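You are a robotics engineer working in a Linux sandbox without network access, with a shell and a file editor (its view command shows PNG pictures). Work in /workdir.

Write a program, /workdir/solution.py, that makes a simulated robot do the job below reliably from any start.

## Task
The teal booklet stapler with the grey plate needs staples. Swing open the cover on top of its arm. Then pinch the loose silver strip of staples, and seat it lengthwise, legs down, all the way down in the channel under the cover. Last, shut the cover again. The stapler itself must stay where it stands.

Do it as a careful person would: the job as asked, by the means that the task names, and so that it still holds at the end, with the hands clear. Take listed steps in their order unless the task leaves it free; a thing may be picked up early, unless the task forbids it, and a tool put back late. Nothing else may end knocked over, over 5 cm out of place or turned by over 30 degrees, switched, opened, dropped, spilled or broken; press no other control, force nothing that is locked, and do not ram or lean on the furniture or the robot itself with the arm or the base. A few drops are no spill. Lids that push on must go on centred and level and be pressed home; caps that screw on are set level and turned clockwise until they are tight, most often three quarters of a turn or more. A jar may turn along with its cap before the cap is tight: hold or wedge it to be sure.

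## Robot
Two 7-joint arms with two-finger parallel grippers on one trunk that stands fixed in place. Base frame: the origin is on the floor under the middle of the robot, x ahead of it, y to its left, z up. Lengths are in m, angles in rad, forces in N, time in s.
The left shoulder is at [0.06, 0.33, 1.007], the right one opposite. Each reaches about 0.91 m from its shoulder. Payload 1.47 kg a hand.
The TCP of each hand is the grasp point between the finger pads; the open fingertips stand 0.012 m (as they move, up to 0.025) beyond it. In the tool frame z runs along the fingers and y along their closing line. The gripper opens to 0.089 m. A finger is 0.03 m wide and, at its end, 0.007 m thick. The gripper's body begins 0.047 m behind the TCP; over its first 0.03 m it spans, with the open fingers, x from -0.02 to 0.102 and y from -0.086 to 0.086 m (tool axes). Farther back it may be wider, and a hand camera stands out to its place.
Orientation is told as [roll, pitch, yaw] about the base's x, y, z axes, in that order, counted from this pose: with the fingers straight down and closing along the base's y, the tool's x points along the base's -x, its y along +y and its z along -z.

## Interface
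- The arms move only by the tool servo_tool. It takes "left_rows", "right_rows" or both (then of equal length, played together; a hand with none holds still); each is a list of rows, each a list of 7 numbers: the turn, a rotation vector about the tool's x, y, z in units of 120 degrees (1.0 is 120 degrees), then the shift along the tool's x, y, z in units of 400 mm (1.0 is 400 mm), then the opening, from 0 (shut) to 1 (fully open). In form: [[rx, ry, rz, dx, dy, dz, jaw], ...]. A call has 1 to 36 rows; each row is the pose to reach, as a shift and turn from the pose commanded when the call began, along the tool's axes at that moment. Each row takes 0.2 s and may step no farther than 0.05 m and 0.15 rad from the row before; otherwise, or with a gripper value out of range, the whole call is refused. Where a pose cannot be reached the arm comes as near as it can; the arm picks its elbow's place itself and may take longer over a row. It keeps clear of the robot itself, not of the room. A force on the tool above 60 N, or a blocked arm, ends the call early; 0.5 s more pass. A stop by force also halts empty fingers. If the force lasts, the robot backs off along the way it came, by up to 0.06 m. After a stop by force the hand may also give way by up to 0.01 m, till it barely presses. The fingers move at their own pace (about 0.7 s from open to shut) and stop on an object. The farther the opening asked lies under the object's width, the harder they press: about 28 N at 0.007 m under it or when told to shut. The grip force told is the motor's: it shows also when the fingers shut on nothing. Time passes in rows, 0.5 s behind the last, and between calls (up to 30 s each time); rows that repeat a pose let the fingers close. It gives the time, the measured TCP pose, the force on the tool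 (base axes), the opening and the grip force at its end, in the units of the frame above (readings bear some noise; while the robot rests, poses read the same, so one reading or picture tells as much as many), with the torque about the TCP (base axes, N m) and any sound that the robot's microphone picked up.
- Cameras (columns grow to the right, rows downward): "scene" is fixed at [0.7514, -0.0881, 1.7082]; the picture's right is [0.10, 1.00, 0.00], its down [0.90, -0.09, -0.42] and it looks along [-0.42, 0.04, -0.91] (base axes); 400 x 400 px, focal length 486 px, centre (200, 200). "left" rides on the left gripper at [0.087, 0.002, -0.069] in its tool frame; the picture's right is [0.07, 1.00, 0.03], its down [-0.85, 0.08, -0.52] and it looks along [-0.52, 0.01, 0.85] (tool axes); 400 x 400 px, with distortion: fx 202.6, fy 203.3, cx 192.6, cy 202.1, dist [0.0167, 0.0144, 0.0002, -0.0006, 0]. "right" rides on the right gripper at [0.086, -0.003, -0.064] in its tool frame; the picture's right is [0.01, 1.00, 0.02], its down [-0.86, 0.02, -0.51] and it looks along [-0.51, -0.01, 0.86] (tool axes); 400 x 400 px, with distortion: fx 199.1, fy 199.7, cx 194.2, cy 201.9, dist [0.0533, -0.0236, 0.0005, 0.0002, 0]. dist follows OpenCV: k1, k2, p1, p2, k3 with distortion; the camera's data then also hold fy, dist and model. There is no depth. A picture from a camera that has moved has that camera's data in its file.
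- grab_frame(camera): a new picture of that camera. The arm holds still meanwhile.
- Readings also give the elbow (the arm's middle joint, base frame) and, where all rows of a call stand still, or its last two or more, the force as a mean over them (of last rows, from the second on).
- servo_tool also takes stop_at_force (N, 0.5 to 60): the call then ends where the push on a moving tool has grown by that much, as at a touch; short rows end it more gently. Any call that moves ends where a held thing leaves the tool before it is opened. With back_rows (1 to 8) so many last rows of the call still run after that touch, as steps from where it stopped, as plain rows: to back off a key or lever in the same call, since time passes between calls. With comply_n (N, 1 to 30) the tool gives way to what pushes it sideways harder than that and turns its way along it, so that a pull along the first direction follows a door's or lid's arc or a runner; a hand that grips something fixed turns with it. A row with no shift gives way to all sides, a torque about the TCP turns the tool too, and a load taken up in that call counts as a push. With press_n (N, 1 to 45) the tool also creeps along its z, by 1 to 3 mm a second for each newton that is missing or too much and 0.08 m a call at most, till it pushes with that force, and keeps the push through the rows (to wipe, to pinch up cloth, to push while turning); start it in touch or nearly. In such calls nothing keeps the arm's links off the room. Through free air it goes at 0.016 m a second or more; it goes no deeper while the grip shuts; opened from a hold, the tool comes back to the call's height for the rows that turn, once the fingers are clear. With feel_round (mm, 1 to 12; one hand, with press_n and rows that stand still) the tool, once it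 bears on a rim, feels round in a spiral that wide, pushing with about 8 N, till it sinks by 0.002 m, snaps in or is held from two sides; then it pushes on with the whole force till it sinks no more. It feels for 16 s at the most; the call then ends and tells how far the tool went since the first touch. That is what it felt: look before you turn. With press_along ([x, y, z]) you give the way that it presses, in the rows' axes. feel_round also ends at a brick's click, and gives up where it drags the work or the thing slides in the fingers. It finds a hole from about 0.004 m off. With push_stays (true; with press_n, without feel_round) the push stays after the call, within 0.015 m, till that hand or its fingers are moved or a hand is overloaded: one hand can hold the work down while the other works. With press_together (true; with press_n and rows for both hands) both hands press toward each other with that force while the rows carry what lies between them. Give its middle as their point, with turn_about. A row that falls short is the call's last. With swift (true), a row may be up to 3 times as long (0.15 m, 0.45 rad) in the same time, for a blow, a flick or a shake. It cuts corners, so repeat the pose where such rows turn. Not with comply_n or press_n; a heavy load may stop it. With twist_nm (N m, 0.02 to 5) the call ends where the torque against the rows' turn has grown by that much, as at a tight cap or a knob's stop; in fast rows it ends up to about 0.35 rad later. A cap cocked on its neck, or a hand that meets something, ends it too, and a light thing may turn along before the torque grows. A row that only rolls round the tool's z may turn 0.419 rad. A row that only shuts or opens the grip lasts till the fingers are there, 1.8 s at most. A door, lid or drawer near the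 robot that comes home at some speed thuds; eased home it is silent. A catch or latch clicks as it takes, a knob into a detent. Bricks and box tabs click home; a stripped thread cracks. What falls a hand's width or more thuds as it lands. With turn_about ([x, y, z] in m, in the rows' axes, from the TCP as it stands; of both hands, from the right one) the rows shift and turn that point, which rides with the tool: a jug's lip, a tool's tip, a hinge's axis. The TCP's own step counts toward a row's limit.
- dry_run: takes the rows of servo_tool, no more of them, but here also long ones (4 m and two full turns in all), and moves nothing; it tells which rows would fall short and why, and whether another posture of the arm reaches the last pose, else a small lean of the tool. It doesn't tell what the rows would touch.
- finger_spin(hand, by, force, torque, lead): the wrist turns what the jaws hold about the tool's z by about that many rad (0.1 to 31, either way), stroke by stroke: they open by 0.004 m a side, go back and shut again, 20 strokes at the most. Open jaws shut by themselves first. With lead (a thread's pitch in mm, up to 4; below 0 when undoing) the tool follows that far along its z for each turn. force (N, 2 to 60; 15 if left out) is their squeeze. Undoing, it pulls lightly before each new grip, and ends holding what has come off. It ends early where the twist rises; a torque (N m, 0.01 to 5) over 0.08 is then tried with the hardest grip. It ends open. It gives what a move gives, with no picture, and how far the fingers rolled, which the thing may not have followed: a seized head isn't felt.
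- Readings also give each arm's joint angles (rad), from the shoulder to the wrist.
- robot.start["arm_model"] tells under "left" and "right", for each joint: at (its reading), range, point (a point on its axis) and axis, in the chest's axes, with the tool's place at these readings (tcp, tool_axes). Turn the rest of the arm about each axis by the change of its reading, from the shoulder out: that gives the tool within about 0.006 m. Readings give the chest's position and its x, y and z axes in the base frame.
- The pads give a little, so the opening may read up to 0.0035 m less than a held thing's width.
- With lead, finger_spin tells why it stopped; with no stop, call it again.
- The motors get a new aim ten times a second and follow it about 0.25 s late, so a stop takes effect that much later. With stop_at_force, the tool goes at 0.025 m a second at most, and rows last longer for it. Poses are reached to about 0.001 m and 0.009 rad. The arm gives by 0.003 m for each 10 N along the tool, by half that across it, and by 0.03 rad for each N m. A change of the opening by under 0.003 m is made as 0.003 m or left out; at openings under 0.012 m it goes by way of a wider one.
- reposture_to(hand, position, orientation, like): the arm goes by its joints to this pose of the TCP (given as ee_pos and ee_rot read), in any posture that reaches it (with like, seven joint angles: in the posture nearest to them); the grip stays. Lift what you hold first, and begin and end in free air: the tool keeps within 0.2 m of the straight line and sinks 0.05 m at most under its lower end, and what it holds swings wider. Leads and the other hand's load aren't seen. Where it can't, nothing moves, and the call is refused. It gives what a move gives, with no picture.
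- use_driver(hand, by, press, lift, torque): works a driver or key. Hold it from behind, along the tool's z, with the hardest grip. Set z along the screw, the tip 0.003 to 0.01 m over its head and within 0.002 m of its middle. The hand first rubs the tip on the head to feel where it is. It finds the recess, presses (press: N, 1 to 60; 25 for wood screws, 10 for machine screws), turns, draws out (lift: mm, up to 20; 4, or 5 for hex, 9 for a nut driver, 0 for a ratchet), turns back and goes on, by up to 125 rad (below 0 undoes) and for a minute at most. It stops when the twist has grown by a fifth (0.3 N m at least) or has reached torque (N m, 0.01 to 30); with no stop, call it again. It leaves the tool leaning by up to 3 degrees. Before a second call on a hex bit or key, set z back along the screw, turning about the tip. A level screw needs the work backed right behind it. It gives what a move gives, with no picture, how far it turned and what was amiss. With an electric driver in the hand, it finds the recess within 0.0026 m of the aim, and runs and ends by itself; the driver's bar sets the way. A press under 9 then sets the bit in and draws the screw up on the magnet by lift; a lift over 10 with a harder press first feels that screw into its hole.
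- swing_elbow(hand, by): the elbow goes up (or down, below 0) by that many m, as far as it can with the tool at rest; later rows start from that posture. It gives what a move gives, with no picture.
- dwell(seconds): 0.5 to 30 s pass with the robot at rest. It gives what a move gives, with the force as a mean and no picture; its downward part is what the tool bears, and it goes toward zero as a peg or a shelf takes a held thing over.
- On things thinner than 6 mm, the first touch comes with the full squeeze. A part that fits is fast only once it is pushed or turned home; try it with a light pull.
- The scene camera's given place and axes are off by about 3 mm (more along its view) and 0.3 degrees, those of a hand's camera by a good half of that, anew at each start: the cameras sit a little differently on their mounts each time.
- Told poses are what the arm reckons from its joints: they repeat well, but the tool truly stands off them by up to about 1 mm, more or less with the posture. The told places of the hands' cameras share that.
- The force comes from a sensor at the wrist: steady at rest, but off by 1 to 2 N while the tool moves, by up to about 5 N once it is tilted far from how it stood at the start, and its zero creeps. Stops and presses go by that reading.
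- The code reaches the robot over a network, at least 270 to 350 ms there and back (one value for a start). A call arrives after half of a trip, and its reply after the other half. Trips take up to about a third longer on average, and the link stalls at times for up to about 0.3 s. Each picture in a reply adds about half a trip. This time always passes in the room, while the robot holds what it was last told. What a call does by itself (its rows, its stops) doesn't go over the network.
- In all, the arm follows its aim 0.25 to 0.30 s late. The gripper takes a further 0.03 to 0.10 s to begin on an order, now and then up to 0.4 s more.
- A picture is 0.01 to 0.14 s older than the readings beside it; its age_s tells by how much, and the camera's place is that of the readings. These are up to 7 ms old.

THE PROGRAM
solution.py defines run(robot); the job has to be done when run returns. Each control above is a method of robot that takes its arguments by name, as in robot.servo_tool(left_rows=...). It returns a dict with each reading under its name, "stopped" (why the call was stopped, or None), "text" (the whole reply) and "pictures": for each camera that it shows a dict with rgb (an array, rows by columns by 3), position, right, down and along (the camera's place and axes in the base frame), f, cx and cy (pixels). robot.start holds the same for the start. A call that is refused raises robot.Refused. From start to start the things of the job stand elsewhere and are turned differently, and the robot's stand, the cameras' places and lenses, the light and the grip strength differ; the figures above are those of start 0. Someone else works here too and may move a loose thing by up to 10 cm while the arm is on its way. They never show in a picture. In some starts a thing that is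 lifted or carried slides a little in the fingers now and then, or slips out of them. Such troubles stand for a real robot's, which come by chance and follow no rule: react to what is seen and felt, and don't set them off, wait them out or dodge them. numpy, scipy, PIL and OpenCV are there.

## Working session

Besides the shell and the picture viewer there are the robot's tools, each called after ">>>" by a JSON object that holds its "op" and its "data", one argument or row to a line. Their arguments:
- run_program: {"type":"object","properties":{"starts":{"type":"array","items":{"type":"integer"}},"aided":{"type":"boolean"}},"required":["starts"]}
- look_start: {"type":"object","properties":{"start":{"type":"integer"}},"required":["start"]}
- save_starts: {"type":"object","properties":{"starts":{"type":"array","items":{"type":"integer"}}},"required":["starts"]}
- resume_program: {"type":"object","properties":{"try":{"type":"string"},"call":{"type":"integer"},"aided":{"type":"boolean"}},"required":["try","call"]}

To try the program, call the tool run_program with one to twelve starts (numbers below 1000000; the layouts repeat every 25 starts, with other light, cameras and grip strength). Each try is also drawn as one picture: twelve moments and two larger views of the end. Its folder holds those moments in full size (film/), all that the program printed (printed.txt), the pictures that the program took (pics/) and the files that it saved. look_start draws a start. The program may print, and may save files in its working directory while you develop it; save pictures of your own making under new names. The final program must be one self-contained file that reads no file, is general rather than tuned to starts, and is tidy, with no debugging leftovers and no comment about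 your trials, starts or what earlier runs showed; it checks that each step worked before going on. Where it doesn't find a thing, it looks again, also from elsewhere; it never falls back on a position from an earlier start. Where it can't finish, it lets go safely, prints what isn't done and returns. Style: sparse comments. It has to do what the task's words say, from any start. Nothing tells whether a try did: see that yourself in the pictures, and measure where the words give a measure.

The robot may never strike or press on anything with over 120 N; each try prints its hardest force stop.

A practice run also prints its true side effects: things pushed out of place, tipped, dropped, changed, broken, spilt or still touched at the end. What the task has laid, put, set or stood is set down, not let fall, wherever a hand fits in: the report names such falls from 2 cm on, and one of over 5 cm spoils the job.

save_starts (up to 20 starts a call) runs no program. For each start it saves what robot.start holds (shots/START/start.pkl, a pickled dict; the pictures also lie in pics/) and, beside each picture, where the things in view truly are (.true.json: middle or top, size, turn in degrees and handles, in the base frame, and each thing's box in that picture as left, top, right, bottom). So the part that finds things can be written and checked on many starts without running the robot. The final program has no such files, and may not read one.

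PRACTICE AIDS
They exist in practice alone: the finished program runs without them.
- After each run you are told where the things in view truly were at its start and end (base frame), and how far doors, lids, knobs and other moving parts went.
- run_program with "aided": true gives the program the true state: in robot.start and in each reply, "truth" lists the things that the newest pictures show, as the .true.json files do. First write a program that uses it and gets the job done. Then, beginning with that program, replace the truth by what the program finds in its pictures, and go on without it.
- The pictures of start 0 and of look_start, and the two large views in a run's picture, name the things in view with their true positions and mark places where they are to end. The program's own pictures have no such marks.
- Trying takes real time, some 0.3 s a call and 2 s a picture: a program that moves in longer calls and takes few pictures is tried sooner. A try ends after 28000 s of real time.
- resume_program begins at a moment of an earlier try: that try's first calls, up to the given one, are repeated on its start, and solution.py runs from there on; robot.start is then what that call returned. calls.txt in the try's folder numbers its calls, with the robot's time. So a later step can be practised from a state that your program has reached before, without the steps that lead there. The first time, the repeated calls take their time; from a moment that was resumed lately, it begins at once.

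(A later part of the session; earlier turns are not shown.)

```bash
cd /workdir; cat dev/res2.py; for d in runs/0{53,54,55,56,57,58,59,60,61,62,63,64,65,66,67,68,80,81,83,87,88}_* runs/10{3,4}_* ; do echo "=== $d"; head -c 900 $d/printed.txt; done
```

```text
def setup(robot, lw=None, rw=None):
    global _log
    _log = open('log.txt', 'w')
    robot = Rec(robot); job = Job(robot)
    for h, w in zip(job.hands, (lw, rw)):
        h.width = w if w is not None else 0.008 if 0.012 < h.opening < 0.014 else 0.0 if h.opening < 0.002 else h.opening
    job.low, job.high = sorted(job.hands, key=lambda h: h.pos[2])
    job.low.look(); robot.grab_frame(camera='scene'); job.stapler = _true_pose(); job.stapler[2] -= 0.001
    job.table = type('T', (), dict(z=job.stapler[2] + FOOT, distance=staticmethod(lambda p: np.ones(len(p)))))
    return robot, job
def sx():
    if 'strip of staples' not in _T: return 29
    t = _T['strip of staples']; tp = _true_pose()
    return 'IN' if t['centre'][2] < 0 else int(round(((t['centre'] - tp[:3]) @ part_axes(tp)['arm'])[0] * 1000))
def watch(robot, tag, n=5):
    out = [sx()]
    for k in range(n):
        robot.dry_run(left_rows=[[0, 0, 0, 0, 0, 0, 0.5]]); out.append(sx())
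    print(tag, 'cov%.0f' % _T['stapler cover']['now'], 'tilt%d' % _T['strip of staples']['tilt'], *(out if len(set(out)) > 1 else out[:1]), end=' | ')
def away(job):
    for h in sorted(job.hands, key=lambda h: -h.pos[2]):
        h.relax(); h.move(h.aim + [0, 0, 0.08]); h.move(np.array([0.3, 0.6 * h.side, 1.25]), facing(h.side * 90 * DEG, 10 * DEG))
def s3():
    t = _T['strip of staples']; tp = _true_pose(); q = np.round((t['centre'] - tp[:3]) @ part_axes(tp)['arm'] * 1000)
    return '%d/%d/%d,%d' % (*q, round(wrap(t['yaw'] * DEG - tp[3], np.pi) / DEG))
def play(H, steps, **opt):
    rows = H.rows([s[:2] for s in steps])
    for r, s in zip(rows, steps): r[6] = s[2] / FULLY_OPEN
    reply = H.robot.servo_tool(**{H.name + '_rows': rows}, **opt); H.read(reply); H.aim, H.aim_rot, H.width = steps[-1]
    if reply['stopped']: print('STOP', reply['stopped']); H.aim, H.aim_rot = H.pos, H.rot
=== runs/053_start11
Traceback (most recent call last):
  File "solution.py", line 1037, in run
    _run(Rec(robot))
    ~~~~^^^^^^^^^^^^
  File "solution.py", line 964, in run
    step(attempt)
    ~~~~^^^^^^^^^
  File "solution.py", line 666, in find_things
    self.leads = strips_from_afar(views, self.table, pose)
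                 ~~~~~~~~~~~~~~~~^^^^^^^^^^^^^^^^^^^^^^^^^
  File "solution.py", line 1032, in strips_from_afar
    pickle.dump(dict(table=a[1].__dict__, stapler=a[2]), open('table.pkl', 'wb')); return S
    ~~~~~~~~~~~^^^^^^^^^^^^^^^^^^^^^^^^^^^^^^^^^^^^^^^^^^^^^^^^^^^^^^^^^^^^^^^^^^
_pickle.PicklingError: Can't pickle <class '<run_path>.Grid'>: import of module '<run_path>' failed=== runs/054_start11
probe True -0.011832443556681256
The stapler is loaded and shut.
=== runs/055_start11
Traceback (most recent call last):
  File "solution.py", line 1061, in run
    watch(robot, 'held', 2)
    ~~~~~^^^^^^^^^^^^^^^^^^
  File "solution.py", line 1053, in watch
    robot.dry_run(left_rows=[[0, 0, 0, 0, 0, 0, 0.5]]); out.append(sx())
    ~~~~~~~~~~~~~^^^^^^^^^^^^^^^^^^^^^^^^^^^^^^^^^^^^^
  File "solution.py", line 1002, in call
    line += ' %s%d p%s f%s op%.4f' % (h[0], len(kw[h + '_rows']), np.round(np.array(r[h + '_ee_pos']) * 1000, 1), np.array(r[h + '_wrist_force']), r[h + '_opening'])
                                                                                    ~^^^^^^^^^^^^^^^
KeyError: 'left_ee_pos'
=== runs/056_start11
held cov93.8 arm-0.0 94 | w0.040 0.0396 0.0 cov93.9 arm-0.0 94 | w0.036 0.0355 0.1 cov93.9 arm-0.0 94 | w0.033 0.0328 1.3 cov93.9 arm-0.0 94 | w0.030 0.0320 18.4 cov93.6 arm-0.0 94 | w0.046 0.0456 0.1 cov93.7 arm-0.0 94 | hard cov93.5 arm-0.0 95 | open cov93.6 arm-0.0 95 | === runs/057_start2
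probe True -0.011719376084758025
Could not shut the cover: the cover did not latch.
Could not shut the cover: the cover did not latch.
The stapler is loaded and shut.
=== runs/057_start3
probe True -0.012008367650210515
The stapler is loaded and shut.
=== runs/058_start3
dip cov96.7 arm2.1 100 | rel 0.0216 cov97.2 arm2.6 101 | f26 0.0156 cov97.3 arm1.8 101 | f23 0.0156 cov97.3 arm1.2 101 | f21 0.0156 cov97.3 arm0.8 101 | f18 0.0151 cov97.3 arm0.4 100 | f15 0.0151 cov97.3 arm-0.0 101 | f12 0.0151 cov97.4 arm-0.0 101 | f8 0.0149 cov97.4 arm-0.0 101 | f5 0.0144 cov97.4 arm-0.0 101 | f3 0.0139 cov97.5 arm-0.0 101 | Traceback (most recent call last):
  File "<frozen runpy>", line 203, in _run_module_as_main
  File "<frozen runpy>", line 88, in _run_code
  File "solution.py", line 1066, in run
    L_.move(p1 + s * (p0 - p1), step=0.0004); watch(robot, 'f%.0f %.4f' % (L_.force[2], L_.opening), 3)
    ~~~~~~~^^^^^^^^^^^^^^^^^^^^^^^^^^^^^^^^^
  File "solution.py", line 573, in move
    self.follow(self.path([(pos, self.aim_rot if rot is None else rot)],=== runs/059_start11
probe True -0.011644705388161557
The stapler is loaded and shut.
=== runs/059_start28
probe True -0.011602854939297406
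The stapler is loaded and shut.
=== runs/060_start3

 [-0.9  0.9  4.2] [-0.2 -0.2  0.1] 29/-2/-15,0 up0.0001 cov96.7 arm-0.0 29 | 29/-2/-15,0 cov96.7 arm-0.0 29 | 
 [-0.3  0.7  3.4] [-0.3  0.1 -0.4] 29/-2/-15,0 up0.0003 cov96.8 arm-0.0 29 | 29/-2/-15,0 cov96.8 arm-0.0 29 | 
 [-0.2  0.8  3.8] [ 0.2  0.1 -0. ] 29/-2/-15,0 up0.002 cov96.8 arm-0.0 29 | 29/-2/-15,0 cov96.8 arm-0.0 29 | 
 [-0.9 -0.4  3.6] [-0.  -0.4 -0.1] 29/-2/-15,0 up0.02 cov96.8 arm-0.0 29 | 29/-2/-15,0 cov96.8 arm-0.0 29 | 
 [-0.2  0.8  3.8] [-0.1 -0.1 -0.2] 29/-2/-15,0 up0.0001 cov96.8 arm-0.0 29 | 29/-2/-15,0 cov96.8 arm-0.0 29 | 
 [-0.3  0.5  3.6] [-0.2 -0.4  0. ] 29/-2/-15,0 up0.0003 cov96.9 arm-0.0 29 | 29/-2/-15,0 cov96.9 arm-0.0 29 | === runs/061_start3
Traceback (most recent call last):
  File "solution.py", line 1075, in run
    A = part_axes(job.stapler)['arm']; ex, ey, n = A.T; lean = -5 * DEG if sx() < 50 else 3 * DEG
                                                                           ~~^^
  File "solution.py", line 1057, in sx
    t = _T['strip of staples']; tp = _true_pose()
        ~~^^^^^^^^^^^^^^^^^^^^
KeyError: 'strip of staples'
=== runs/062_start28
106.5/-13.1 f -3.0 2.2 10.2 s96 | 107.8/-13.3 f -5.6 1.9 11.8 s97 | 108.7/-13.0 f -5.8 1.8 11.5 s98 | 110.3/-13.3 f -6.0 1.2 10.5 s99 | 113.0/-13.1 f -6.3 1.8 10.9 s102 | 113.9/-13.2 f -6.9 1.7 10.5 s102 | 113.8/-13.3 f -4.0 0.5 10.2 s103 | 113.9/-13.2 f -1.6 -0.0 8.8 s103 | 113.9/-13.2 f 2.0 -0.9 7.9 s103 | 113.0/-13.2 f 3.3 -0.8 7.0 s102 | 110.6/-13.1 f 3.3 -0.4 6.8 s99 | 108.8/-13.2 f 3.2 -0.4 7.1 s97 | 106.5/-13.2 f 3.4 -0.5 6.9 s95 | 105.3/-13.1 f 3.3 0.1 7.2 s94 | 102.8/-13.3 f 3.5 -0.1 7.1 s92 | 100.7/-13.0 f 3.6 0.2 7.5 s89 | === runs/063_start3
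41.6/-11.9 f -2.2 0.5 9.9 s30 | 43.9/-12.0 f -2.4 0.7 9.4 s30 | 46.2/-12.5 f -1.4 -0.1 7.7 s29 | 46.9/-12.5 f -2.1 -0.1 8.0 s29 | 49.3/-12.8 f -2.2 0.0 8.3 s29 | 51.2/-13.2 f -2.1 0.1 7.9 s29 | 51.2/-13.2 f 0.8 -1.8 5.8 s29 | 49.7/-13.1 f 1.9 0.3 5.4 s29 | 48.2/-13.1 f 1.9 0.3 5.5 s29 | 46.2/-13.1 f 1.7 0.1 5.5 s29 | 44.3/-12.9 f 1.9 0.2 5.6 s29 | 41.3/-13.2 f 1.7 0.3 5.8 s29 | 41.2/-13.1 f 2.9 0.1 5.3 s29 | 40.1/-13.0 f 4.4 -0.1 4.7 s29 | 38.3/-12.5 f 4.3 0.6 5.9 s29 | 36.9/-12.3 f 4.5 0.6 5.7 s29 | === runs/064_start3
strip -0.19(3,3,0) -0.07(6,7,0) -0.19(9,9,0) -0.17(12,12,0) 0.14(11,11,0) 0.13(7,7,0) 0.15(4,5,0) 0.11(1,2,0) 0.15(-1,-1,0) 0.15(-5,-4,0) noise [0.08 0.05 0.05]
plate -0.30(2,0,0) -0.31(5,0,0) -0.28(8,0,0) -0.29(11,0,0) 0.30(10,0,0) 0.10(7,0,0) 0.36(4,0,0) 0.33(2,0,0) 0.15(-2,0,0) 0.35(-5,0,0) noise [0.09 0.1  0.05]
=== runs/065_start28
strip -0.26(2,1,0) -0.32(5,5,0) -0.30(8,8,0) -0.25(11,11,0) 0.12(9,9,0) 0.17(6,5,0) 0.13(3,3,0) 0.15(0,0,0) 0.05(-3,-3,0) 0.09(-6,-6,0) noise [0.11 0.03 0.05]
plate -0.53(0,0,0) -0.51(3,0,0) -0.49(6,0,0) -0.47(10,0,0) 0.35(9,0,0) 0.44(7,0,0) 0.58(4,0,0) 0.53(2,0,0) 0.51(-2,0,0) 0.57(-5,0,0) noise [0.04 0.07 0.05]
=== runs/066_start28
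x36 cov2.5 arm-0.0 37 | x41 cov2.5 arm-0.0 53 53 IN IN IN IN IN IN IN IN IN | === runs/067_start28
down [-0.2 -2.   3.4] cov1.8 arm-0.0 95 | k1 cov1.8 arm-0.0 95 | k2 cov1.8 arm-0.0 95 | k3 cov1.5 arm-0.0 95 | k4 cov1.7 arm-0.0 94 | k5 cov1.7 arm-0.0 IN | === runs/068_start3
114/0/-6,1
pre [0.9 0.4 0. ] [-0.3 -0.1  0.7] cov80.3 arm-0.0 114 | 157.1
go cov2.5 arm-0.0 29 | === runs/080_start3
113/-1/-6,0
pinned 0.0000 52/-2/-14,0 f4 cov97 tilt11 52 | dragged 53/-2/-12,0 f[-1.5 -0.5  3.4] cov97 tilt5 53 | lifted 29/-2/-15,0 f[0.1 0.  0.2] cov97 tilt11 29 | 29/-2/-15,0
29/-2/-15,0
=== runs/081_start2
114/-1/-5,0
pinned 0.0000 29/-1/-14,0 f9 cov100 tilt11 29 | 29/-1/-14,0
29/-1/-14,0
=== runs/083_start3
table 0.1
corner [0.3 0.2 1.1] 0.052 [0.  0.1 0.1]
89/1/0,1
down 89/0/-14,0 [ 0.1 -1.   0.6]
open 85/0/-14,0 cov97 tilt11 85 | pushed 91/0/-15,-1 cov97 tilt11 91 | back 88/0/-14,-1 cov97 tilt11 88 | === runs/087_start3
{'name': 'strip of staples', 'centre': [0.465, 0.22, 0.808], 'size': [0.052, 0.013, 0.006], 'yaw': 164.0, 'tilt': 0, 'foot_top_z': [0.805, 0.811]}
{'name': 'strip of staples', 'centre': [0.464, 0.217, 0.811], 'size': [0.052, 0.013, 0.006], 'yaw': 164.0, 'tilt': 90, 'foot_top_z': [0.805, 0.817]}
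{'name': 'strip of staples', 'centre': [0.463, 0.213, 0.808], 'size': [0.052, 0.013, 0.006], 'yaw': 164.0, 'tilt': 180, 'foot_top_z': [0.805, 0.811]}
{'name': 'strip of staples', 'centre': [0.463, 0.21, 0.811], 'size': [0.052, 0.013, 0.006], 'yaw': 164.0, 'tilt': 90, 'foot_top_z': [0.805, 0.817]}
=== runs/088_start17
grip 21.2 7(10.3) 10(10.2) 13(10.4) 14(9.6) 16(8.2) 16(-2.2)
=== runs/088_start28
grip 28.5 8(11.0) 5(10.5) 11(10.4) 16(9.7) 17(10.0) 20(9.4) 21(8.9) 26(8.4) 30(9.1) 38(7.9) 46(7.6) 50(7.2)
=== runs/088_start3
grip 27.8 7(11.2) 11(11.1) 14(11.1) 16(10.9) 18(10.8) 21(9.7) 21(2.3)
=== runs/088_start9
Traceback (most recent call last):
  File "solution.py", line 1089, in run
    W.push(-f * Z); c = np.array(_T['stapler cover']['handles'][0])
    ~~~~~~^^^^^^^^
  File "solution.py", line 603, in push
    self.follow(poses + 3 * poses[-1:])
    ~~~~~~~~~~~^^^^^^^^^^^^^^^^^^^^^^^^
  File "solution.py", line 570, in follow
    servo({self: poses})
    ~~~~~^^^^^^^^^^^^^^^
  File "solution.py", line 621, in servo
    raise Setback(trouble)
<run_path>.Setback: stopped in row 6 (right hand): the arm was blocked; the commanded pose is now the measured one
=== runs/103_start9
=== runs/104_start300
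```

```bash
cd /workdir; grep -l "plate held" runs/*/solution.py; grep -l "print('dip', arm()" runs/*/solution.py; for d in $(grep -l -e "plate held" -e "print('dip', arm()" runs/*/solution.py); do echo "== $d"; cat $(dirname $d)/printed.txt; done; for f in dev/x[1-9].py dev/ex30.py dev/ex31.py dev/ex32.py dev/ex33.py; do echo "=== $f"; cat $f; done
```

```text
runs/106_start8/solution.py
runs/097_start10/solution.py
runs/098_start10/solution.py
runs/107_start13/solution.py
runs/108_start15/solution.py
runs/109_start13/solution.py
runs/110_start15/solution.py
== runs/097_start10/solution.py
dip 2.2 96/1/-18,0 [ 1.1 -1.6 41. ]
Traceback (most recent call last):
  File "solution.py", line 1489, in run
    H.grip(0.074); H.push(-42 * Z); print('open', H.opening, arm(), s3(), H.force)
                   ~~~~~~^^^^^^^^^
  File "solution.py", line 751, in push
    self.follow(poses + 3 * poses[-1:])
    ~~~~~~~~~~~^^^^^^^^^^^^^^^^^^^^^^^^
  File "solution.py", line 696, in follow
    servo({self: poses})
    ~~~~~^^^^^^^^^^^^^^^
  File "solution.py", line 771, in servo
    leader.heed(leader.robot.servo_tool(**rows, **options))
    ~~~~~~~~~~~^^^^^^^^^^^^^^^^^^^^^^^^^^^^^^^^^^^^^^^^^^^^
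  File "solution.py", line 620, in heed
    raise Setback(reply["stopped"])
<run_path>.Setback: stopped in row 10 (left hand): the force on the tool passed its limit at 67 N (the readings are from after the stop); the commanded pose is now the measured one
== runs/098_start10/solution.py
dip 7.9 [ 3.8  1.6 33.4]
70/3/-24,1 [-1.4 -3.   3. ]
69/3/-25,1
70/3/-25,1 8.4 [ 0.1  0.8 33.9]
8.2/70/33 8.2/70/33 8.0/70/32 7.8/70/32 7.8/70/32 7.5/70/31 7.5/70/30 7.2/70/30 7.0/70/29 6.9/70/29 6.7/70/28 6.6/70/28 6.3/70/27 6.1/70/27 5.9/70/26 5.4/71/26 5.4/71/26 5.2/71/25 5.0/71/24 4.5/71/24 4.4/71/23 4.4/71/23 4.0/71/22 3.8/71/22 3.7/71/21 3.2/71/21 3.2/71/20 3.0/71/20 2.6/72/20 2.5/72/19 2.2/71/18 2.1/71/18 1.9/71/18 1.8/71/17 1.7/72/17 1.3/72/16 1.1/72/16 1.0/72/15 0.5/72/14 0.5/72/14 0.1/29/14 29/1/-14,-1
== runs/106_start8/solution.py
plate held [ 0.5 -0.6 10.3] cov3 tilt11 98 | free cov3 tilt11 98 IN IN IN IN IN IN | == runs/107_start13/solution.py
Traceback (most recent call last):
  File "solution.py", line 1553, in run
    for f in (8, 16, 24, 30, 35, 36, 36): W.push(-f * Z, step=0.001)
                                          ~~~~~~^^^^^^^^^^^^^^^^^^^^
TypeError: Hand.push() got an unexpected keyword argument 'step'
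== runs/108_start15/solution.py
Traceback (most recent call last):
  File "solution.py", line 1553, in run
    for f in (8, 16, 24, 30, 35, 36, 36): W.push(-f * Z, step=0.001)
                                          ~~~~~~^^^^^^^^^^^^^^^^^^^^
TypeError: Hand.push() got an unexpected keyword argument 'step'
== runs/109_start13/solution.py
dip 9.3 [ 2.3  3.  31.6]
62/2/-22,0 [-1.  -0.7  5.4]
61/2/-25,0
62/1/-19,0 5.0 [-6.4  5.2 43.8]
4.9/62/43 4.9/62/42 4.7/62/42 4.7/62/42 4.6/62/41 4.4/62/39 4.3/62/39 4.1/63/38 4.1/63/38 3.9/64/37 3.9/64/37 3.7/64/36 3.6/64/36 3.5/64/35 3.5/64/34 3.3/64/34 3.2/64/33 3.0/64/32 3.0/64/32 2.9/64/31 2.7/64/30 2.7/64/30 2.5/64/29 2.5/64/29 2.3/64/28 2.3/64/28 2.1/64/26 2.1/64/27 2.0/64/26 1.8/64/24 1.7/64/24 1.6/64/23 1.6/64/24 1.4/29/22 29/1/-15,0
== runs/110_start15/solution.py
dip 9.0 [ 2.1  1.  32.2]
62/-1/-19,1 [-2.5  0.5 12. ]
62/-1/-24,0
62/0/-24,0 9.3 [ 0.2  0.7 32.2]
9.3/62/31 9.2/62/31 8.9/62/30 8.8/62/30 8.9/62/30 8.6/62/29 8.5/62/29 8.1/62/29 8.1/62/28 7.8/62/28 7.8/62/28 7.6/62/27 7.5/62/27 7.4/62/27 7.0/63/26 6.7/63/26 6.8/63/25 6.5/63/25 6.4/63/25 6.1/63/24 6.0/63/24 6.0/63/24 5.7/63/23 5.5/63/22 5.3/63/22 5.0/63/22 5.0/63/21 4.5/63/21 4.4/63/20 4.1/63/20 4.2/64/20 4.0/64/19 3.9/64/19 3.5/64/18 3.3/64/18 3.0/64/18 2.8/64/17 2.6/64/16 2.4/64/16 2.3/64/16 1.9/64/15 1.7/64/14 1.6/64/14 1.2/64/14 0.9/64/13 0.8/64/13 0.7/64/12 0.5/64/12 0.3/29/12 29/-1/-14,0
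=== dev/x1.py
def run(robot):
    robot, job = setup(robot); L_, R_ = job.hands
    pos, rot = job.hold_pose(L_)
    L_.follow(L_.path([(job.above_hold(L_), rot), (pos + 0.012 * Z, rot)])); L_.tare = L_.force
    L_.touch(-0.025 * Z, force=3, step=0.002)
    for f in (8, 18, 32): L_.push(-f * Z)
    watch(robot, 'held', 2)
    a = job.stapler[4]; pos, rot = job.pinch_pose(a, 0.05); R_.width = 0.046
    R_.follow(R_.path([(job.above_cover(R_), rot), (pos, rot)])); R_.move(*job.pinch_pose(a), step=0.012)
    for w in (0.040, 0.036, 0.033, 0.030, 0.046):
        R_.grip(w); watch(robot, 'w%.3f %.4f %s' % (w, R_.opening, robot.last['right_gripper_force']), 4)
    R_.grip(0.026); watch(robot, 'hard', 1); R_.grip(0.046); watch(robot, 'open', 6)
=== dev/x2.py
def run(robot):
    robot, job = setup(robot, 0.008); L_, R_ = job.hands
    n = part_axes(job.stapler)['arm'][:, 2]; L_.tare = L_.force; p0 = L_.aim
    for f in (10, 20, 27, 31):
        L_.push(-f * n)
    watch(robot, 'dip', 1)
    p1 = L_.aim; L_.width = 0.0175; L_.move(p1 - 0.002 * n, step=0.0007); watch(robot, 'rel %.4f' % L_.opening, 6)
    for s in np.linspace(0.1, 1.1, 11):
        L_.move(p1 + s * (p0 - p1), step=0.0004); watch(robot, 'f%.0f %.4f' % (L_.force[2], L_.opening), 3)
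    L_.move(p0 + 0.02 * n, step=0.003); watch(robot, 'off', 3)
    away(job)
=== dev/x3.py
def run(robot):
    robot, job = setup(robot, 0.0); H, R_ = job.hands
    A = part_axes(job.stapler)['arm']; ex, ey, n = A.T; lean = 2 * DEG
    def fetch(press=0.002, dy=0.0):
        H.move(*edge_pose(job, max(sx(), 29) / 1000 + 0.02, 0.002, lean), step=0.02); H.tare = H.force
        H.touch(-0.02 * n, force=2, step=0.001)
        H.move(H.aim - press * n); f = A.T @ (H.force - H.tare)
        H.move(H.aim + (0.105 - sx() / 1000) * ex + dy * ey, step=0.006)
        print('\n', np.round(f, 1), np.round(A.T @ (H.force - H.tare), 1), s3(), end=' ')
    for step, dy in ((0.0001, 0), (0.0003, 0), (0.002, 0), (0.02, 0), (0.0001, 0.002), (0.0003, -0.002)):
        fetch(dy=dy)
        H.move(H.aim + 0.0035 * n, step=step); watch(robot, 'up%g' % step, 4)
        H.move(H.aim + 0.012 * n, step=0.003); watch(robot, s3(), 3)
    away(job)
=== dev/x4.py
def run(robot):
    robot, job = setup(robot, 0.0); H, R_ = job.hands
    A = part_axes(job.stapler)['arm']; ex, ey, n = A.T; lean = -5 * DEG if sx() < 50 else 3 * DEG
    H.move(*edge_pose(job, sx() / 1000 + 0.012, 0.002, lean), step=0.02); H.follow([(H.aim, H.aim_rot)] * 4); H.tare = H.force
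    H.touch(-0.02 * n, force=2, step=0.001)
    for f in (5, 9, 9): H.push(-f * n)
    H.look()
    for d in [2] * 6 + [-2] * 10:
        p = H.path([(H.aim + d / 1000 * ex, H.aim_rot)], step=0.0007); H.follow(p + 3 * p[-1:])
        q = (H.pos + H.rot @ [0.015, 0, TIP] - job.stapler[:3]) @ A * 1000; f = A.T @ (H.force - H.tare)
        print('%.1f/%.1f f %.1f %.1f %.1f s%s' % (q[0], q[2], *f, sx()), end=' | ')
    away(job)
=== dev/x5.py
def run(robot):
    robot, job = setup(robot, 0.0); H, R_ = job.hands
    def rub(tag, point, rot, F=7):
        n, ex = -rot[:, 2], rot[:, 0]
        H.move(H.aim + 0.08 * Z); H.move(point + (0.08 + TIP) * n, rot); H.move(point + (0.008 + TIP) * n); H.look(); H.follow([(H.aim, H.aim_rot)] * 4); H.tare = H.force
        H.touch(-0.02 * n, force=2, step=0.001)
        for f in (4, F, F): H.push(-f * n)
        out = []; p0 = H.pos; s0 = np.array(_T['strip of staples']['centre']); c0 = np.array(_T['stapler cover']['pivot'])
        for d in [3] * 4 + [-3] * 6:
            p = H.path([(H.aim + d / 1000 * ex, H.aim_rot)], step=0.001); H.follow(p + 3 * p[-1:]); f = H.force - H.tare
            out.append('%.2f(%.0f,%.0f,%.0f)' % (f @ ex / (f @ n), (H.pos - p0) @ ex * 1000, (_T['strip of staples']['centre'] - s0) @ ex * 1000, (_T['stapler cover']['pivot'] - c0) @ ex * 1000))
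        H.push(-F * n); N = []
        for k in range(8):
            H.move(H.aim + 0.0002 * (-1) ** k * n); N.append(H.force)
        print(tag, *out, 'noise', np.round(np.std(N, 0), 2)); H.relax()
    t = _T['strip of staples']; c = np.array(t['centre'])
    rub('strip', c + 0.003 * Z, facing(wrap(t['yaw'] * DEG, np.pi)))
    rub('plate', job.on_stapler('base', (0.19, 0.04, PLATE_TOP)), facing(job.stapler[3], 0))
    away(job)
=== dev/x6.py
def run(robot):
    robot, job = setup(robot, 0.0); H, W = job.hands
    for target in (36, 41, 46, 51, 56, 61):
        A = part_axes(job.stapler)['arm']; ex, ey, n = A.T; lean = 0 * DEG
        H.move(*job.channel_pose(0.11, 0.05)); H.look()
        H.move(*edge_pose(job, sx() / 1000 + 0.015, 0.002, lean), step=0.02); H.tare = H.force
        H.touch(-0.02 * n, force=2, step=0.001)
        for f in (5, 9): H.push(-f * n)
        for k in range(5):
            if abs(target - sx()) > 0.5: H.move(H.aim + (target - sx()) / 1000 * ex, step=0.005)
        H.push(-2 * n); H.move(*job.channel_pose(0.08, 0.02)); H.move(*job.channel_pose(0.11, 0.05))
        H.move(job.above_hold(H), job.hold_pose(H)[1]); H.look(); job.park(H)
        start = job.stapler[4] + 6 * DEG; pos, rot = job.stroke_pose(start + 6 * DEG); W.width = 0
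        W.follow(W.path([(job.above_cover(W), rot), (pos + 0.05 * Z, rot), job.stroke_pose(start)]))
        W.follow(W.path(map(job.stroke_pose, np.arange(2 * DEG, start, 3 * DEG)[::-1]))); W.move(W.aim + 0.02 * Z)
        watch(robot, 'x%d' % target, 10)
        if sx() == 'IN': break
        job.stapler = _true_pose(); W.move(W.aim + 0.1 * Z); job.open_cover(0)
    away(job)
=== dev/x7.py
def run(robot):
    robot, job = setup(robot, 0.0); H, W = job.hands
    H.move(job.above_hold(H), job.hold_pose(H)[1]); H.look(); job.park(H)
    start = job.stapler[4] + 6 * DEG; pos, rot = job.stroke_pose(start + 6 * DEG); W.width = 0
    W.follow(W.path([(job.above_cover(W), rot), (pos + 0.05 * Z, rot), job.stroke_pose(start)]))
    W.follow(W.path(map(job.stroke_pose, np.arange(0.5 * DEG, start, 3 * DEG)[::-1]))); watch(robot, 'down %s' % W.force, 6)
    for k in range(1, 10):
        W.follow([(W.aim + 0.02 * Z, W.aim_rot)] * k + [(W.aim, W.aim_rot)]); watch(robot, 'k%d' % k, 4)
        if sx() == 'IN': break
    away(job)
=== dev/x8.py
def stroke(job, angle, lean, r):
    rot, axes = facing(job.stapler[3], lean), job.cover_axes(angle)
    return job.stapler[:3] + axes @ (r, 0, 0.0065 + 0.015 * abs(rot[:, 0] @ axes[:, 2])) - TIP * rot[:, 2], rot
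def run(robot):
    robot, job = setup(robot, 0.008); H, W = job.hands
    A = part_axes(job.stapler)['arm']; ex, ey, n = A.T
    H.move(*job.channel_pose(0.115, 0.005)); H.touch(-0.01 * n, step=0.001); H.look(); print(s3())
    S = lambda a: stroke(job, a * DEG, 55 * DEG, 0.12); W.width = 0
    pos, rot = S(110)
    W.follow(W.path([(job.on_stapler('base', (-0.12, -0.06, 0.2)), rot), S(110)]))
    W.follow(W.path(map(S, np.arange(107, 77, -3)))); watch(robot, 'pre %s %s' % (W.force, H.force), 1)
    H.width = 0.019; p, R = H.aim, H.aim_rot
    left = [(p + n * z + ey * y, R) for y, z in ((0.06, 0.05), (0.17, 0.13), (0.2, 0.16), (0.2, 0.16))]
    right = [S(76), S(38), S(0), S(15)]
    servo({H: left, W: right}, swift=True); print(robot.t); watch(robot, 'go', 6)
    away(job)
=== dev/x9.py
def run(robot):
    robot, job = setup(robot); H = job.low
    ex, ey, n = part_axes(job.stapler)['arm'].T
    z0 = H.pos @ n; a0 = H.aim; R = H.aim_rot
    H.width = 0.0175
    H.follow([(a0, R)] + [(a0 - d * n, R) for d in (0.012, 0.022, 0.026)])
    watch(robot, 'open %.4f %s f%.0f' % (H.opening, s3(), H.force @ n), 3)
    while (a0 - H.aim) @ n > -0.003:
        H.move(H.aim + 0.003 * n); watch(robot, 'a%.1f' % _T['stapler arm']['now'], 3)
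        if sx() < 35: break
    away(job)
=== dev/ex30.py
import pickle, sys, glob, numpy as np, cv2
ims=[]
for d in sorted(glob.glob('/workdir/runs/105_*')+glob.glob('/workdir/runs/099_*')):
    try: T=pickle.load(open(d+'/table.pkl','rb'))
    except Exception as e: print(d,e); continue
    w=T['table']['wooden'].astype(np.uint8)*255
    im=cv2.cvtColor(cv2.resize(w,None,fx=3,fy=3,interpolation=0),cv2.COLOR_GRAY2BGR)
    s=T['stapler']
    cv2.circle(im,(int((s[1]+.65)*300),int((s[0]-.25)*300)),4,(0,0,255),-1)
    cv2.putText(im,d.split('/')[-1],(5,15),0,.5,(0,255,0))
    ims.append(im)
while len(ims)%4: ims.append(ims[0]*0)
cv2.imwrite('/workdir/dev/m.png',np.vstack([np.hstack(ims[i:i+4]) for i in range(0,len(ims),4)]))
=== dev/ex31.py
import glob, re, os
for d in sorted(glob.glob('/workdir/runs/09[0-8]_*')+glob.glob('/workdir/runs/10*')):
    f=d+'/log.txt'
    if not os.path.exists(f): continue
    out=[]; on=False; last=None
    for l in open(f):
        if 'lay_in' in l and 'touch' in l: on=True; out=[]; last=None
        if on and l[0]!=' ':
            m=re.search(r'strip@\[\s*(-?\d+)',l)
            w=l.split()[2].split('/')[-1]
            if re.search(r'strip.*-\d{5}',l): x='IN'
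            elif m: x=m.group(1)
            else: continue
            if x!=last: out.append('%s:%s:%s'%(l.split()[0],w[:6],x))
            last=x
    if out: print(d.split('/')[-1],' '.join(out))
=== dev/ex32.py
from ease import *
from fk import fk
job=job_for('/workdir/runs/112_start419')
import re
l=[x for x in open('/workdir/runs/112_start419/log.txt') if x.startswith('   fit')][3]
job.stapler=np.array([float(v) for v in re.search(r'\[(.*?)\]',l)[1].split()])/[1e3,1e3,1e3,57.3,57.3]
h=job.hands[0]
for pos,q in (((571.3,-11.2,932.1),(13,21,34,110,-73,50,105)),((569.6,-16.3,882),(12,26,34,111,-79,48,112)),((569.7,-27.5,874),(11,27,34,111,-80,43,114)),((571,-11.3,843),(11,27,34,111,-80,43,114)),((571,-11.3,827),(11,27,34,111,-80,43,114))):
    pos=np.array(pos)/1000; P,A,p,R=fk('left',np.radians(q)); rot=facing(13*DEG,45*DEG)
    print('pos',pos,'fk',p.round(3), 'rot err',(Rotation.from_matrix(R@rot.T).as_rotvec()/DEG).round(1))
    for y in (-0.0155,0.0155):
        c=job.on_stapler('cover',(0.155,y,0)); print('  cover tip in tool',((c-pos)@rot*1000).round())
    print('  wrist',((P[5]-pos)@rot*1000).round(), 'axis', (A[5]@rot).round(2))
    for s in (0,49):
        c,r=h.balls(pos,rot,0.072,[s*DEG]); d=stapler_distance(job.stapler,c)-r; print('  slew',s,'gap',round(1000*d.min()),d.argmin(),len(d),((c[d.argmin()]-pos)@rot*1000).round())
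=== dev/ex33.py
import glob,re,numpy as np
R=[]
for f in glob.glob('/workdir/runs/1[01]*/log.txt')+glob.glob('/workdir/runs/099*/log.txt'):
    for l in open(f):
        m=re.match(r'(\d+) t\S+ (\S*travel) [lr]\d+ p\[(.*?)\] f\[(.*?)\]',l)
        if m: R.append((np.linalg.norm([float(v) for v in m[4].split()]),f.split('/')[-2],m[1],m[2][-40:],m[4]))
R.sort(reverse=True); print(len(R),np.percentile([r[0] for r in R],[50,90,99]))
for r in R[:14]: print(r)
```

```bash
cd /workdir; sed -e "s#glob.glob('/workdir/runs/10\*')#glob.glob('/workdir/runs/1*')+glob.glob('/workdir/runs/099*')#" dev/ex31.py > dev/ex34.py; python dev/ex34.py
```

```text
092_start12 84:touch:97 85:grip:91 86:lay_in:90 87:lay_in:34 88:lay_in:30 102:push:29 104:push:28 107:push:26 110:press_:29
092_start13 72:touch:98 73:grip:92 75:lay_in:89 76:lay_in:29
092_start15 73:touch:98 74:grip:92 75:lay_in:93 76:lay_in:89 77:lay_in:29
092_start18 73:touch:99 74:grip:98 84:stroke:IN
092_start21 75:touch:98 84:stroke:IN
092_start22 81:touch:98 92:stroke:IN
092_start4 82:touch:99 93:stroke:IN
092_start6 76:touch:99
092_start8 74:touch:97 84:stroke:IN
092_start9 275:touch:98 284:stroke:IN
095_start17 109:touch:98 110:grip:92 112:lay_in:89 113:lay_in:34 123:stroke:30 131:touch:29
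095_start6 106:touch:98 122:stroke:IN
095_start8 100:touch:98 118:stroke:IN
096_start1 110:touch:98 127:stroke:IN
096_start10 205:touch:100 206:grip:93 207:lay_in:92 208:lay_in:90 209:lay_in:34 223:stroke:29 231:touch:30
096_start14 126:touch:97 127:grip:96 140:stroke:IN
096_start16 98:touch:97 118:stroke:IN
096_start19 125:touch:100 126:grip:93 128:lay_in:90 129:lay_in:34 144:stroke:28 150:touch:29
096_start20 126:touch:98 127:grip:97 145:stroke:IN
096_start23 132:touch:99 145:stroke:IN
096_start24 99:touch:97 120:stroke:IN
096_start47 188:touch:98 205:stroke:IN
101_start14 259:touch:97 272:stroke:IN
101_start16 615:touch:98 632:stroke:IN
101_start2 242:touch:98 257:stroke:IN
101_start21 145:touch:98 166:touch:99 168:push:98 171:push:97 173:push:96 174:shut_c:97
101_start24 371:touch:97 386:stroke:IN
101_start307 222:touch:99 236:stroke:IN
101_start311 188:touch:98 208:stroke:IN
101_start312 213:touch:97 227:stroke:IN
105_start16 179:touch:97 194:stroke:IN
105_start17 424:touch:97 425:grip:91 427:lay_in:88 428:lay_in:34 438:stroke:29
105_start3 193:touch:98 194:grip:92 206:stroke:29
105_start307 253:touch:98 266:stroke:IN
105_start8 290:touch:98 308:stroke:IN
105_start9 231:touch:99 232:grip:98 244:stroke:IN
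111_start15 320:touch:99 321:grip:93 323:lay_in:90 324:lay_in:32 336:stroke:29 343:push:30 346:touch:29
111_start18 200:touch:99 217:stroke:IN
111_start22 324:touch:97 338:stroke:IN
111_start23 229:touch:99 243:stroke:IN
111_start5 286:touch:99 303:stroke:98 304:stroke:IN
116_start11 185:touch:99 204:stroke:IN
116_start20 122:touch:96 136:stroke:IN
127_start1 168:touch:98 185:stroke:IN
127_start20 605:touch:98 606:grip:97 619:stroke:IN
127_start409 148:touch:97 160:stroke:96 161:stroke:IN
127_start8 292:touch:99 310:stroke:IN
136_start704 334:touch:98 335:grip:92 336:lay_in:91 337:lay_in:87 338:lay_in:29 361:push:28 363:push:27 364:push:28 365:shut_c:29
136_start707 246:touch:98 260:stroke:IN
136_start709 284:touch:99 301:stroke:IN
136_start712 435:touch:99 448:stroke:IN
136_start718 350:touch:98 363:stroke:IN
136_start721 201:touch:98 214:stroke:IN
```

```bash
cd /workdir; for d in runs/030_start3 runs/037_start3 runs/038_start3 runs/033_start3; do echo "== $d"; ls $d; head -3 $d/calls.txt; awk '/^def run/{p=1} p' $d/solution.py | tail -40; done
```

```text
== runs/030_start3
c.pkl
calls.txt
d.pkl
film.png
printed.txt
solution.py
1 3.1 s servo_tool
2 6.3 s servo_tool
3 6.6 s grab_frame
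def run(robot):
    L, H = Hand(robot, 'left'), Hand(robot, 'right'); L.jaw = 0.008 / 0.0889
    L.log = lambda r, tag='': print(tag, np.round(Q.T @ L.f, 2), end=' ') if tag else None
    H.log = lambda r, tag='': print(tag, H.f, np.round(H.p - H.cp, 3), r['stopped'], end=' ') if tag else None
    T = truth(L.snap('c'))
    c = T['stapler cover']; piv = np.array(c['pivot']); yaw = D((T.get('stapler magazine') or T['booklet stapler'])['yaw'] - 90)
    S = rot(UP, yaw); inc = D(11); Q = S @ rot(Y, -inc); R = ori(yaw, inc)
    def pos(r):
        t = truth(r).get('strip of staples'); return t and int(np.round(Q.T @ (t['centre'] - piv) * 1000)[0])
    def watch(r, n=4):
        print(pos(r), [pos(robot.dry_run(left_rows=[[0, 0, 0, 0, 0, 0, 0.5]])) for k in range(n)])
    tip = lambda x, z: piv + Q @ [x, 0, z] - 0.0255 * R[:, 2]
    L.go(tip(0.11, 0.01), R)
    R = rot(Q[:, 2], D(90)) @ R
    L.go(tip(0.11, 0.002), R)
    L.go(tip(0.11, -0.02), step=0.001, stop_at_force=2); L.snap('d')
    p = L.cp.copy()
    def test(tag, dz):
        L.go(p + dz * Q[:, 2], tag=tag)
        watch(L.grip(0.03), 2)
        watch(L.go(L.cp - 0.01 * Q[:, 0]), 2)
        watch(L.go(L.cp + 0.018 * Q[:, 0], step=0.004), 0)
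        watch(L.go(L.cp - 0.008 * Q[:, 0], step=0.004), 0)
        L.go(p); L.grip(0.008)
    test('above', 0.0015); test('pressing', -0.002); test('above', 0.0015)
    RH = rot(S[:, 0], D(35)) @ ori(yaw, 0)
    q = piv + S @ [0.20, -0.06, -0.037] - 0.0257 * RH[:, 2]
    H.go(q + 0.15 * UP - 0.08 * S[:, 1], RH, jaw=0); H.go(q + 0.015 * UP, tag='over')
    H.go(q - 0.02 * UP, step=0.002, stop_at_force=10, tag='hold'); print()
    test('held', 0.0015); test('held, pressing', -0.002)
== runs/037_start3
c.pkl
calls.txt
d.pkl
e.pkl
film.png
printed.txt
solution.py
1 2.1 s servo_tool
2 7.8 s servo_tool
3 8.1 s grab_frame
def run(robot):
    L, H = Hand(robot, 'left'), Hand(robot, 'right'); L.jaw = 0.008 / 0.0889
    L.log = lambda r, tag='': print(tag, np.round(Q.T @ (L.p + 0.0255 * L.R[:, 2] - piv) * 1000, 1), np.round(Q.T @ L.f, 1), L.opening, end=' ') if tag else None
    H.log = lambda r, tag='': print(tag, H.f, end=' ') if tag else None
    T = truth(L.snap('c'))
    c = T['stapler cover']; piv = np.array(c['pivot']); yaw = D((T.get('stapler magazine') or T['booklet stapler'])['yaw'] - 90); a0 = D(c['now'])
    S = rot(UP, yaw); inc = D(11); Q = S @ rot(Y, -inc); R = ori(yaw, inc)
    def pos(r):
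        t = truth(r).get('strip of staples'); return t and int(np.round(Q.T @ (t['centre'] - piv) * 1000)[0])
    dry = lambda: pos(robot.dry_run(left_rows=[[0, 0, 0, 0, 0, 0, 0.5]]))
    def watch(r, n=4): print(pos(r), [dry() for k in range(n)])
    tip = lambda x, z: piv + Q @ [x, 0, z] - 0.0255 * R[:, 2]
    def at(a, back=0.0):
        R = ori(yaw, D(35) + max(0, a - D(55)) * 0.75)
        return piv + S @ rot(Y, -a - inc) @ [0.135, 0, 0] - (back + 0.017) * R[:, 2], R
    def swing(a, b, dn=0.06, **kw):
        n = max(2, int(abs(b - a) / dn) + 1)
        return H.play([(*at(x), H.jaw) for x in np.linspace(a, b, n + 1)[1:]] + [(*at(b), H.jaw)] * 2, tag='sw%.1f' % np.degrees(b), **kw)
    L.go(tip(0.11, 0.01), R)
    R = rot(Q[:, 2], D(90)) @ R
    L.go(tip(0.11, 0.002), R)
    L.go(tip(0.11, -0.02), step=0.001, stop_at_force=2); L.snap('d')
    p = L.cp.copy(); X = Q[:, 0]
    L.grip(0.036); L.go(p - 0.01 * Q[:, 2], step=0.001, stop_at_force=2); p0 = L.cp.copy()
    p = p0 + 0.0012 * Q[:, 2]
    for k in range(8):
        L.go(p + 0.012 * X, step=0.004); a = dry(); L.go(p, step=0.004)
        if dry() > a - 3: break
    watch(L.go(L.cp + 0.03 * UP), 2)
    L.go(piv + S @ [0.14, 0.16, 0.1], ori(yaw - D(60), D(25))); watch(L.snap('e'), 1)
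    RH = rot(S[:, 0], -D(22)) @ ori(yaw + D(15), 0)
    q = piv + S @ [0.17, 0.05, -0.037] - 0.0257 * RH[:, 2]
    L.go(q + S @ [0, 0.06, 0.1], RH, jaw=0); L.go(q + 0.015 * UP)
    watch(L.go(q - 0.015 * UP, step=0.002, stop_at_force=3), 1); watch(L.go(L.cp - 0.012 * UP, step=0.002, tag='hold'), 1)
    H.go(at(a0, 0.04)[0] + 0.1 * UP, at(a0)[1], jaw=0.55); H.go(*at(a0, 0.04)); H.go(*at(a0)); watch(H.grip(0.029), 2)
    watch(swing(a0, D(60)), 1); watch(swing(D(60), D(20)), 1); watch(H.grip(0.05), 1)
== runs/038_start3
c.pkl
calls.txt
d.pkl
e.pkl
film.png
printed.txt
solution.py
1 2.1 s servo_tool
2 7.8 s servo_tool
3 8.1 s grab_frame
def run(robot):
    L, H = Hand(robot, 'left'), Hand(robot, 'right'); L.jaw = 0.008 / 0.0889
    L.log = lambda r, tag='': print(tag, np.round(Q.T @ (L.p + 0.0255 * L.R[:, 2] - piv) * 1000, 1), np.round(Q.T @ L.f, 1), L.opening, end=' ') if tag else None
    H.log = lambda r, tag='': print(tag, H.f, end=' ') if tag else None
    T = truth(L.snap('c'))
    c = T['stapler cover']; piv = np.array(c['pivot']); yaw = D((T.get('stapler magazine') or T['booklet stapler'])['yaw'] - 90); a0 = D(c['now'])
    S = rot(UP, yaw); inc = D(11); Q = S @ rot(Y, -inc); R = ori(yaw, inc)
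    def pos(r):
        t = truth(r).get('strip of staples'); return t and int(np.round(Q.T @ (t['centre'] - piv) * 1000)[0])
    dry = lambda: pos(robot.dry_run(left_rows=[[0, 0, 0, 0, 0, 0, 0.5]]))
    def watch(r, n=4): print(pos(r), [dry() for k in range(n)])
    tip = lambda x, z: piv + Q @ [x, 0, z] - 0.0255 * R[:, 2]
    def at(a, back=0.0):
        R = ori(yaw, D(35) + max(0, a - D(55)) * 0.75)
        return piv + S @ rot(Y, -a - inc) @ [0.135, 0, 0] - (back + 0.017) * R[:, 2], R
    def swing(a, b, dn=0.06, **kw):
        n = max(2, int(abs(b - a) / dn) + 1)
        return H.play([(*at(x), H.jaw) for x in np.linspace(a, b, n + 1)[1:]] + [(*at(b), H.jaw)] * 2, tag='sw%.1f' % np.degrees(b), **kw)
    L.go(tip(0.11, 0.01), R)
    R = rot(Q[:, 2], D(90)) @ R
    L.go(tip(0.11, 0.002), R)
    L.go(tip(0.11, -0.02), step=0.001, stop_at_force=2); L.snap('d')
    p = L.cp.copy(); X = Q[:, 0]
    L.grip(0.036); L.go(p - 0.01 * Q[:, 2], step=0.001, stop_at_force=2); p0 = L.cp.copy()
    p = p0 + 0.0012 * Q[:, 2]
    for k in range(8):
        L.go(p + 0.012 * X, step=0.004); a = dry(); L.go(p, step=0.004)
        if dry() > a - 3: break
    watch(L.go(L.cp + 0.03 * UP), 2)
    L.go(piv + S @ [0.14, 0.16, 0.1], ori(yaw - D(60), D(25))); watch(L.snap('e'), 1)
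    RH = ori(yaw, D(20))
    push = lambda a: piv + S @ rot(Y, -a - inc) @ [0.135, 0, 0.007] - RH @ [0.015, 0, 0.0257]
    H.go(push(a0 + D(15)) + 0.1 * UP, RH, jaw=0); H.go(push(a0 + D(15))); H.go(push(a0 + D(5)))
    for k in range(12):
        r = H.go(push(a0 + D(4 - k)), step=0.0004); print(truth(r)['stapler cover']['now'], pos(r), end='; ')
    for k in range(6):
        r = H.go(push(a0 + D(-18 - 10 * k)), step=0.002); print(truth(r)['stapler cover']['now'], pos(r), end='; ')
== runs/033_start3
a.pkl
b.pkl
calls.txt
d.pkl
film.png
h1.pkl
h3.pkl
log.txt
p0.pkl
p1.pkl
p2.pkl
ph.pkl
printed.txt
r2.pkl
solution.py
1 2.1 s servo_tool
2 7.8 s servo_tool
3 8.1 s grab_frame
    hs = [0.27, 0.08, 0.012]; it = 0
    while hs:
        hh = hs.pop(0)
        st = T['strip of staples']; sc = np.array(st['centre']); table = st['foot_top_z'][0]
        az = np.arctan2(*(sc - P.shoulder)[1::-1])
        opts = [az + wrap(D(st['yaw'] + k) - az) for k in (0, 180)]
        psi = max(opts, key=lambda q: clear(sc + rot(UP, q) @ [0.09, 0, 0]) - 0.015 * abs(q - az) - (abs(q - az) > 2.6)) if it == 0 else min(opts, key=lambda q: abs(q - P.psi))
        tip = np.array([*sc[:2], table + hh + 0.0257])
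        while P.margin(tip, ori(psi, 0)) < 0.008: tip -= rot(UP, az) @ [0.005, 0, 0]
        mv(P, tip, psi, 0, jaw=1.0 if hh > 0.02 else 0.36); snap(P, 'p%d' % it); it += 1
        if np.linalg.norm(T['strip of staples']['centre'] - sc) > 0.003:
            mv(P, [*P.cp[:2], max(P.cp[2], table + 0.1)]); hs = [0.08, 0.012]; print('moved', hh, file=out)
    mv(P, P.cp - 0.03 * UP, step=0.0015, stop_at_force=2, tag='touch')
    mv(P, P.cp + 0.0025 * UP)
    P.grip(0.008, tag='grip')
    mv(P, P.cp + 0.025 * UP, step=0.01); snap(P, 'ph')
    R = ori(yaw, inc)
    over = lambda hh, x=0.108: np.array(T['stapler cover']['pivot']) + Q @ [x, 0, -0.007] - (hh + 0.0257) * R[:, 2]
    blocked = min(clear(P.cp + (over(0) - P.cp) * s) for s in np.linspace(0, 1, 20)) < 0.115
    z = table + (0.22 if blocked else 0.125)
    mv(P, [*P.cp[:2], z], tag='up')
    mv(P, [*over(0.05)[:2], z], yaw, inc + D(5), tag='carry')
    if P.opening < 0.0115: print('lost', file=out); return
    mv(P, over(0.03), yaw, inc); snap(P, 'h1')
    def pos(r):
        t = truth(r).get('strip of staples'); return t and int(np.round(Q.T @ np.subtract(t['centre'], T['stapler cover']['pivot']) * 1000)[0])
    dry = lambda: pos(robot.dry_run(left_rows=[[0, 0, 0, 0, 0, 0, 0.5]]))
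    mv(P, over(0.02), yaw + D(90), 0); L.go(over(0.008), rot(Q[:, 2], D(90)) @ R)
    L.go(over(-0.005), step=0.001, stop_at_force=2); snap(L, 'd')
    p = L.cp.copy(); res = []
    for dz in (0, 0.002, 0.002):
        L.go(p + dz * Q[:, 2])
        res.append([pos(L.grip(0.03)), pos(L.go(p - 0.01 * Q[:, 0])), pos(L.go(p + 0.012 * Q[:, 0], step=0.004)), pos(L.go(p, step=0.004))])
        L.grip(0.008)
    print('cross', res, file=out)
    L.go(over(0.02)); L.go(over(0.02), R); P.psi, P.tau = yaw, inc
    mv(P, over(0.008))
    mv(P, over(-0.005), step=0.001, stop_at_force=2, tag='rim'); snap(P, 'h3')
    print(dry(), pos(P.grip(0.017)), [dry() for k in range(5)], pos(robot.dwell(seconds=20)), file=out)
    mv(P, over(0.02), step=0.01); mv(P, over(0.05), jaw=1.0); snap(P, 'r2')
```

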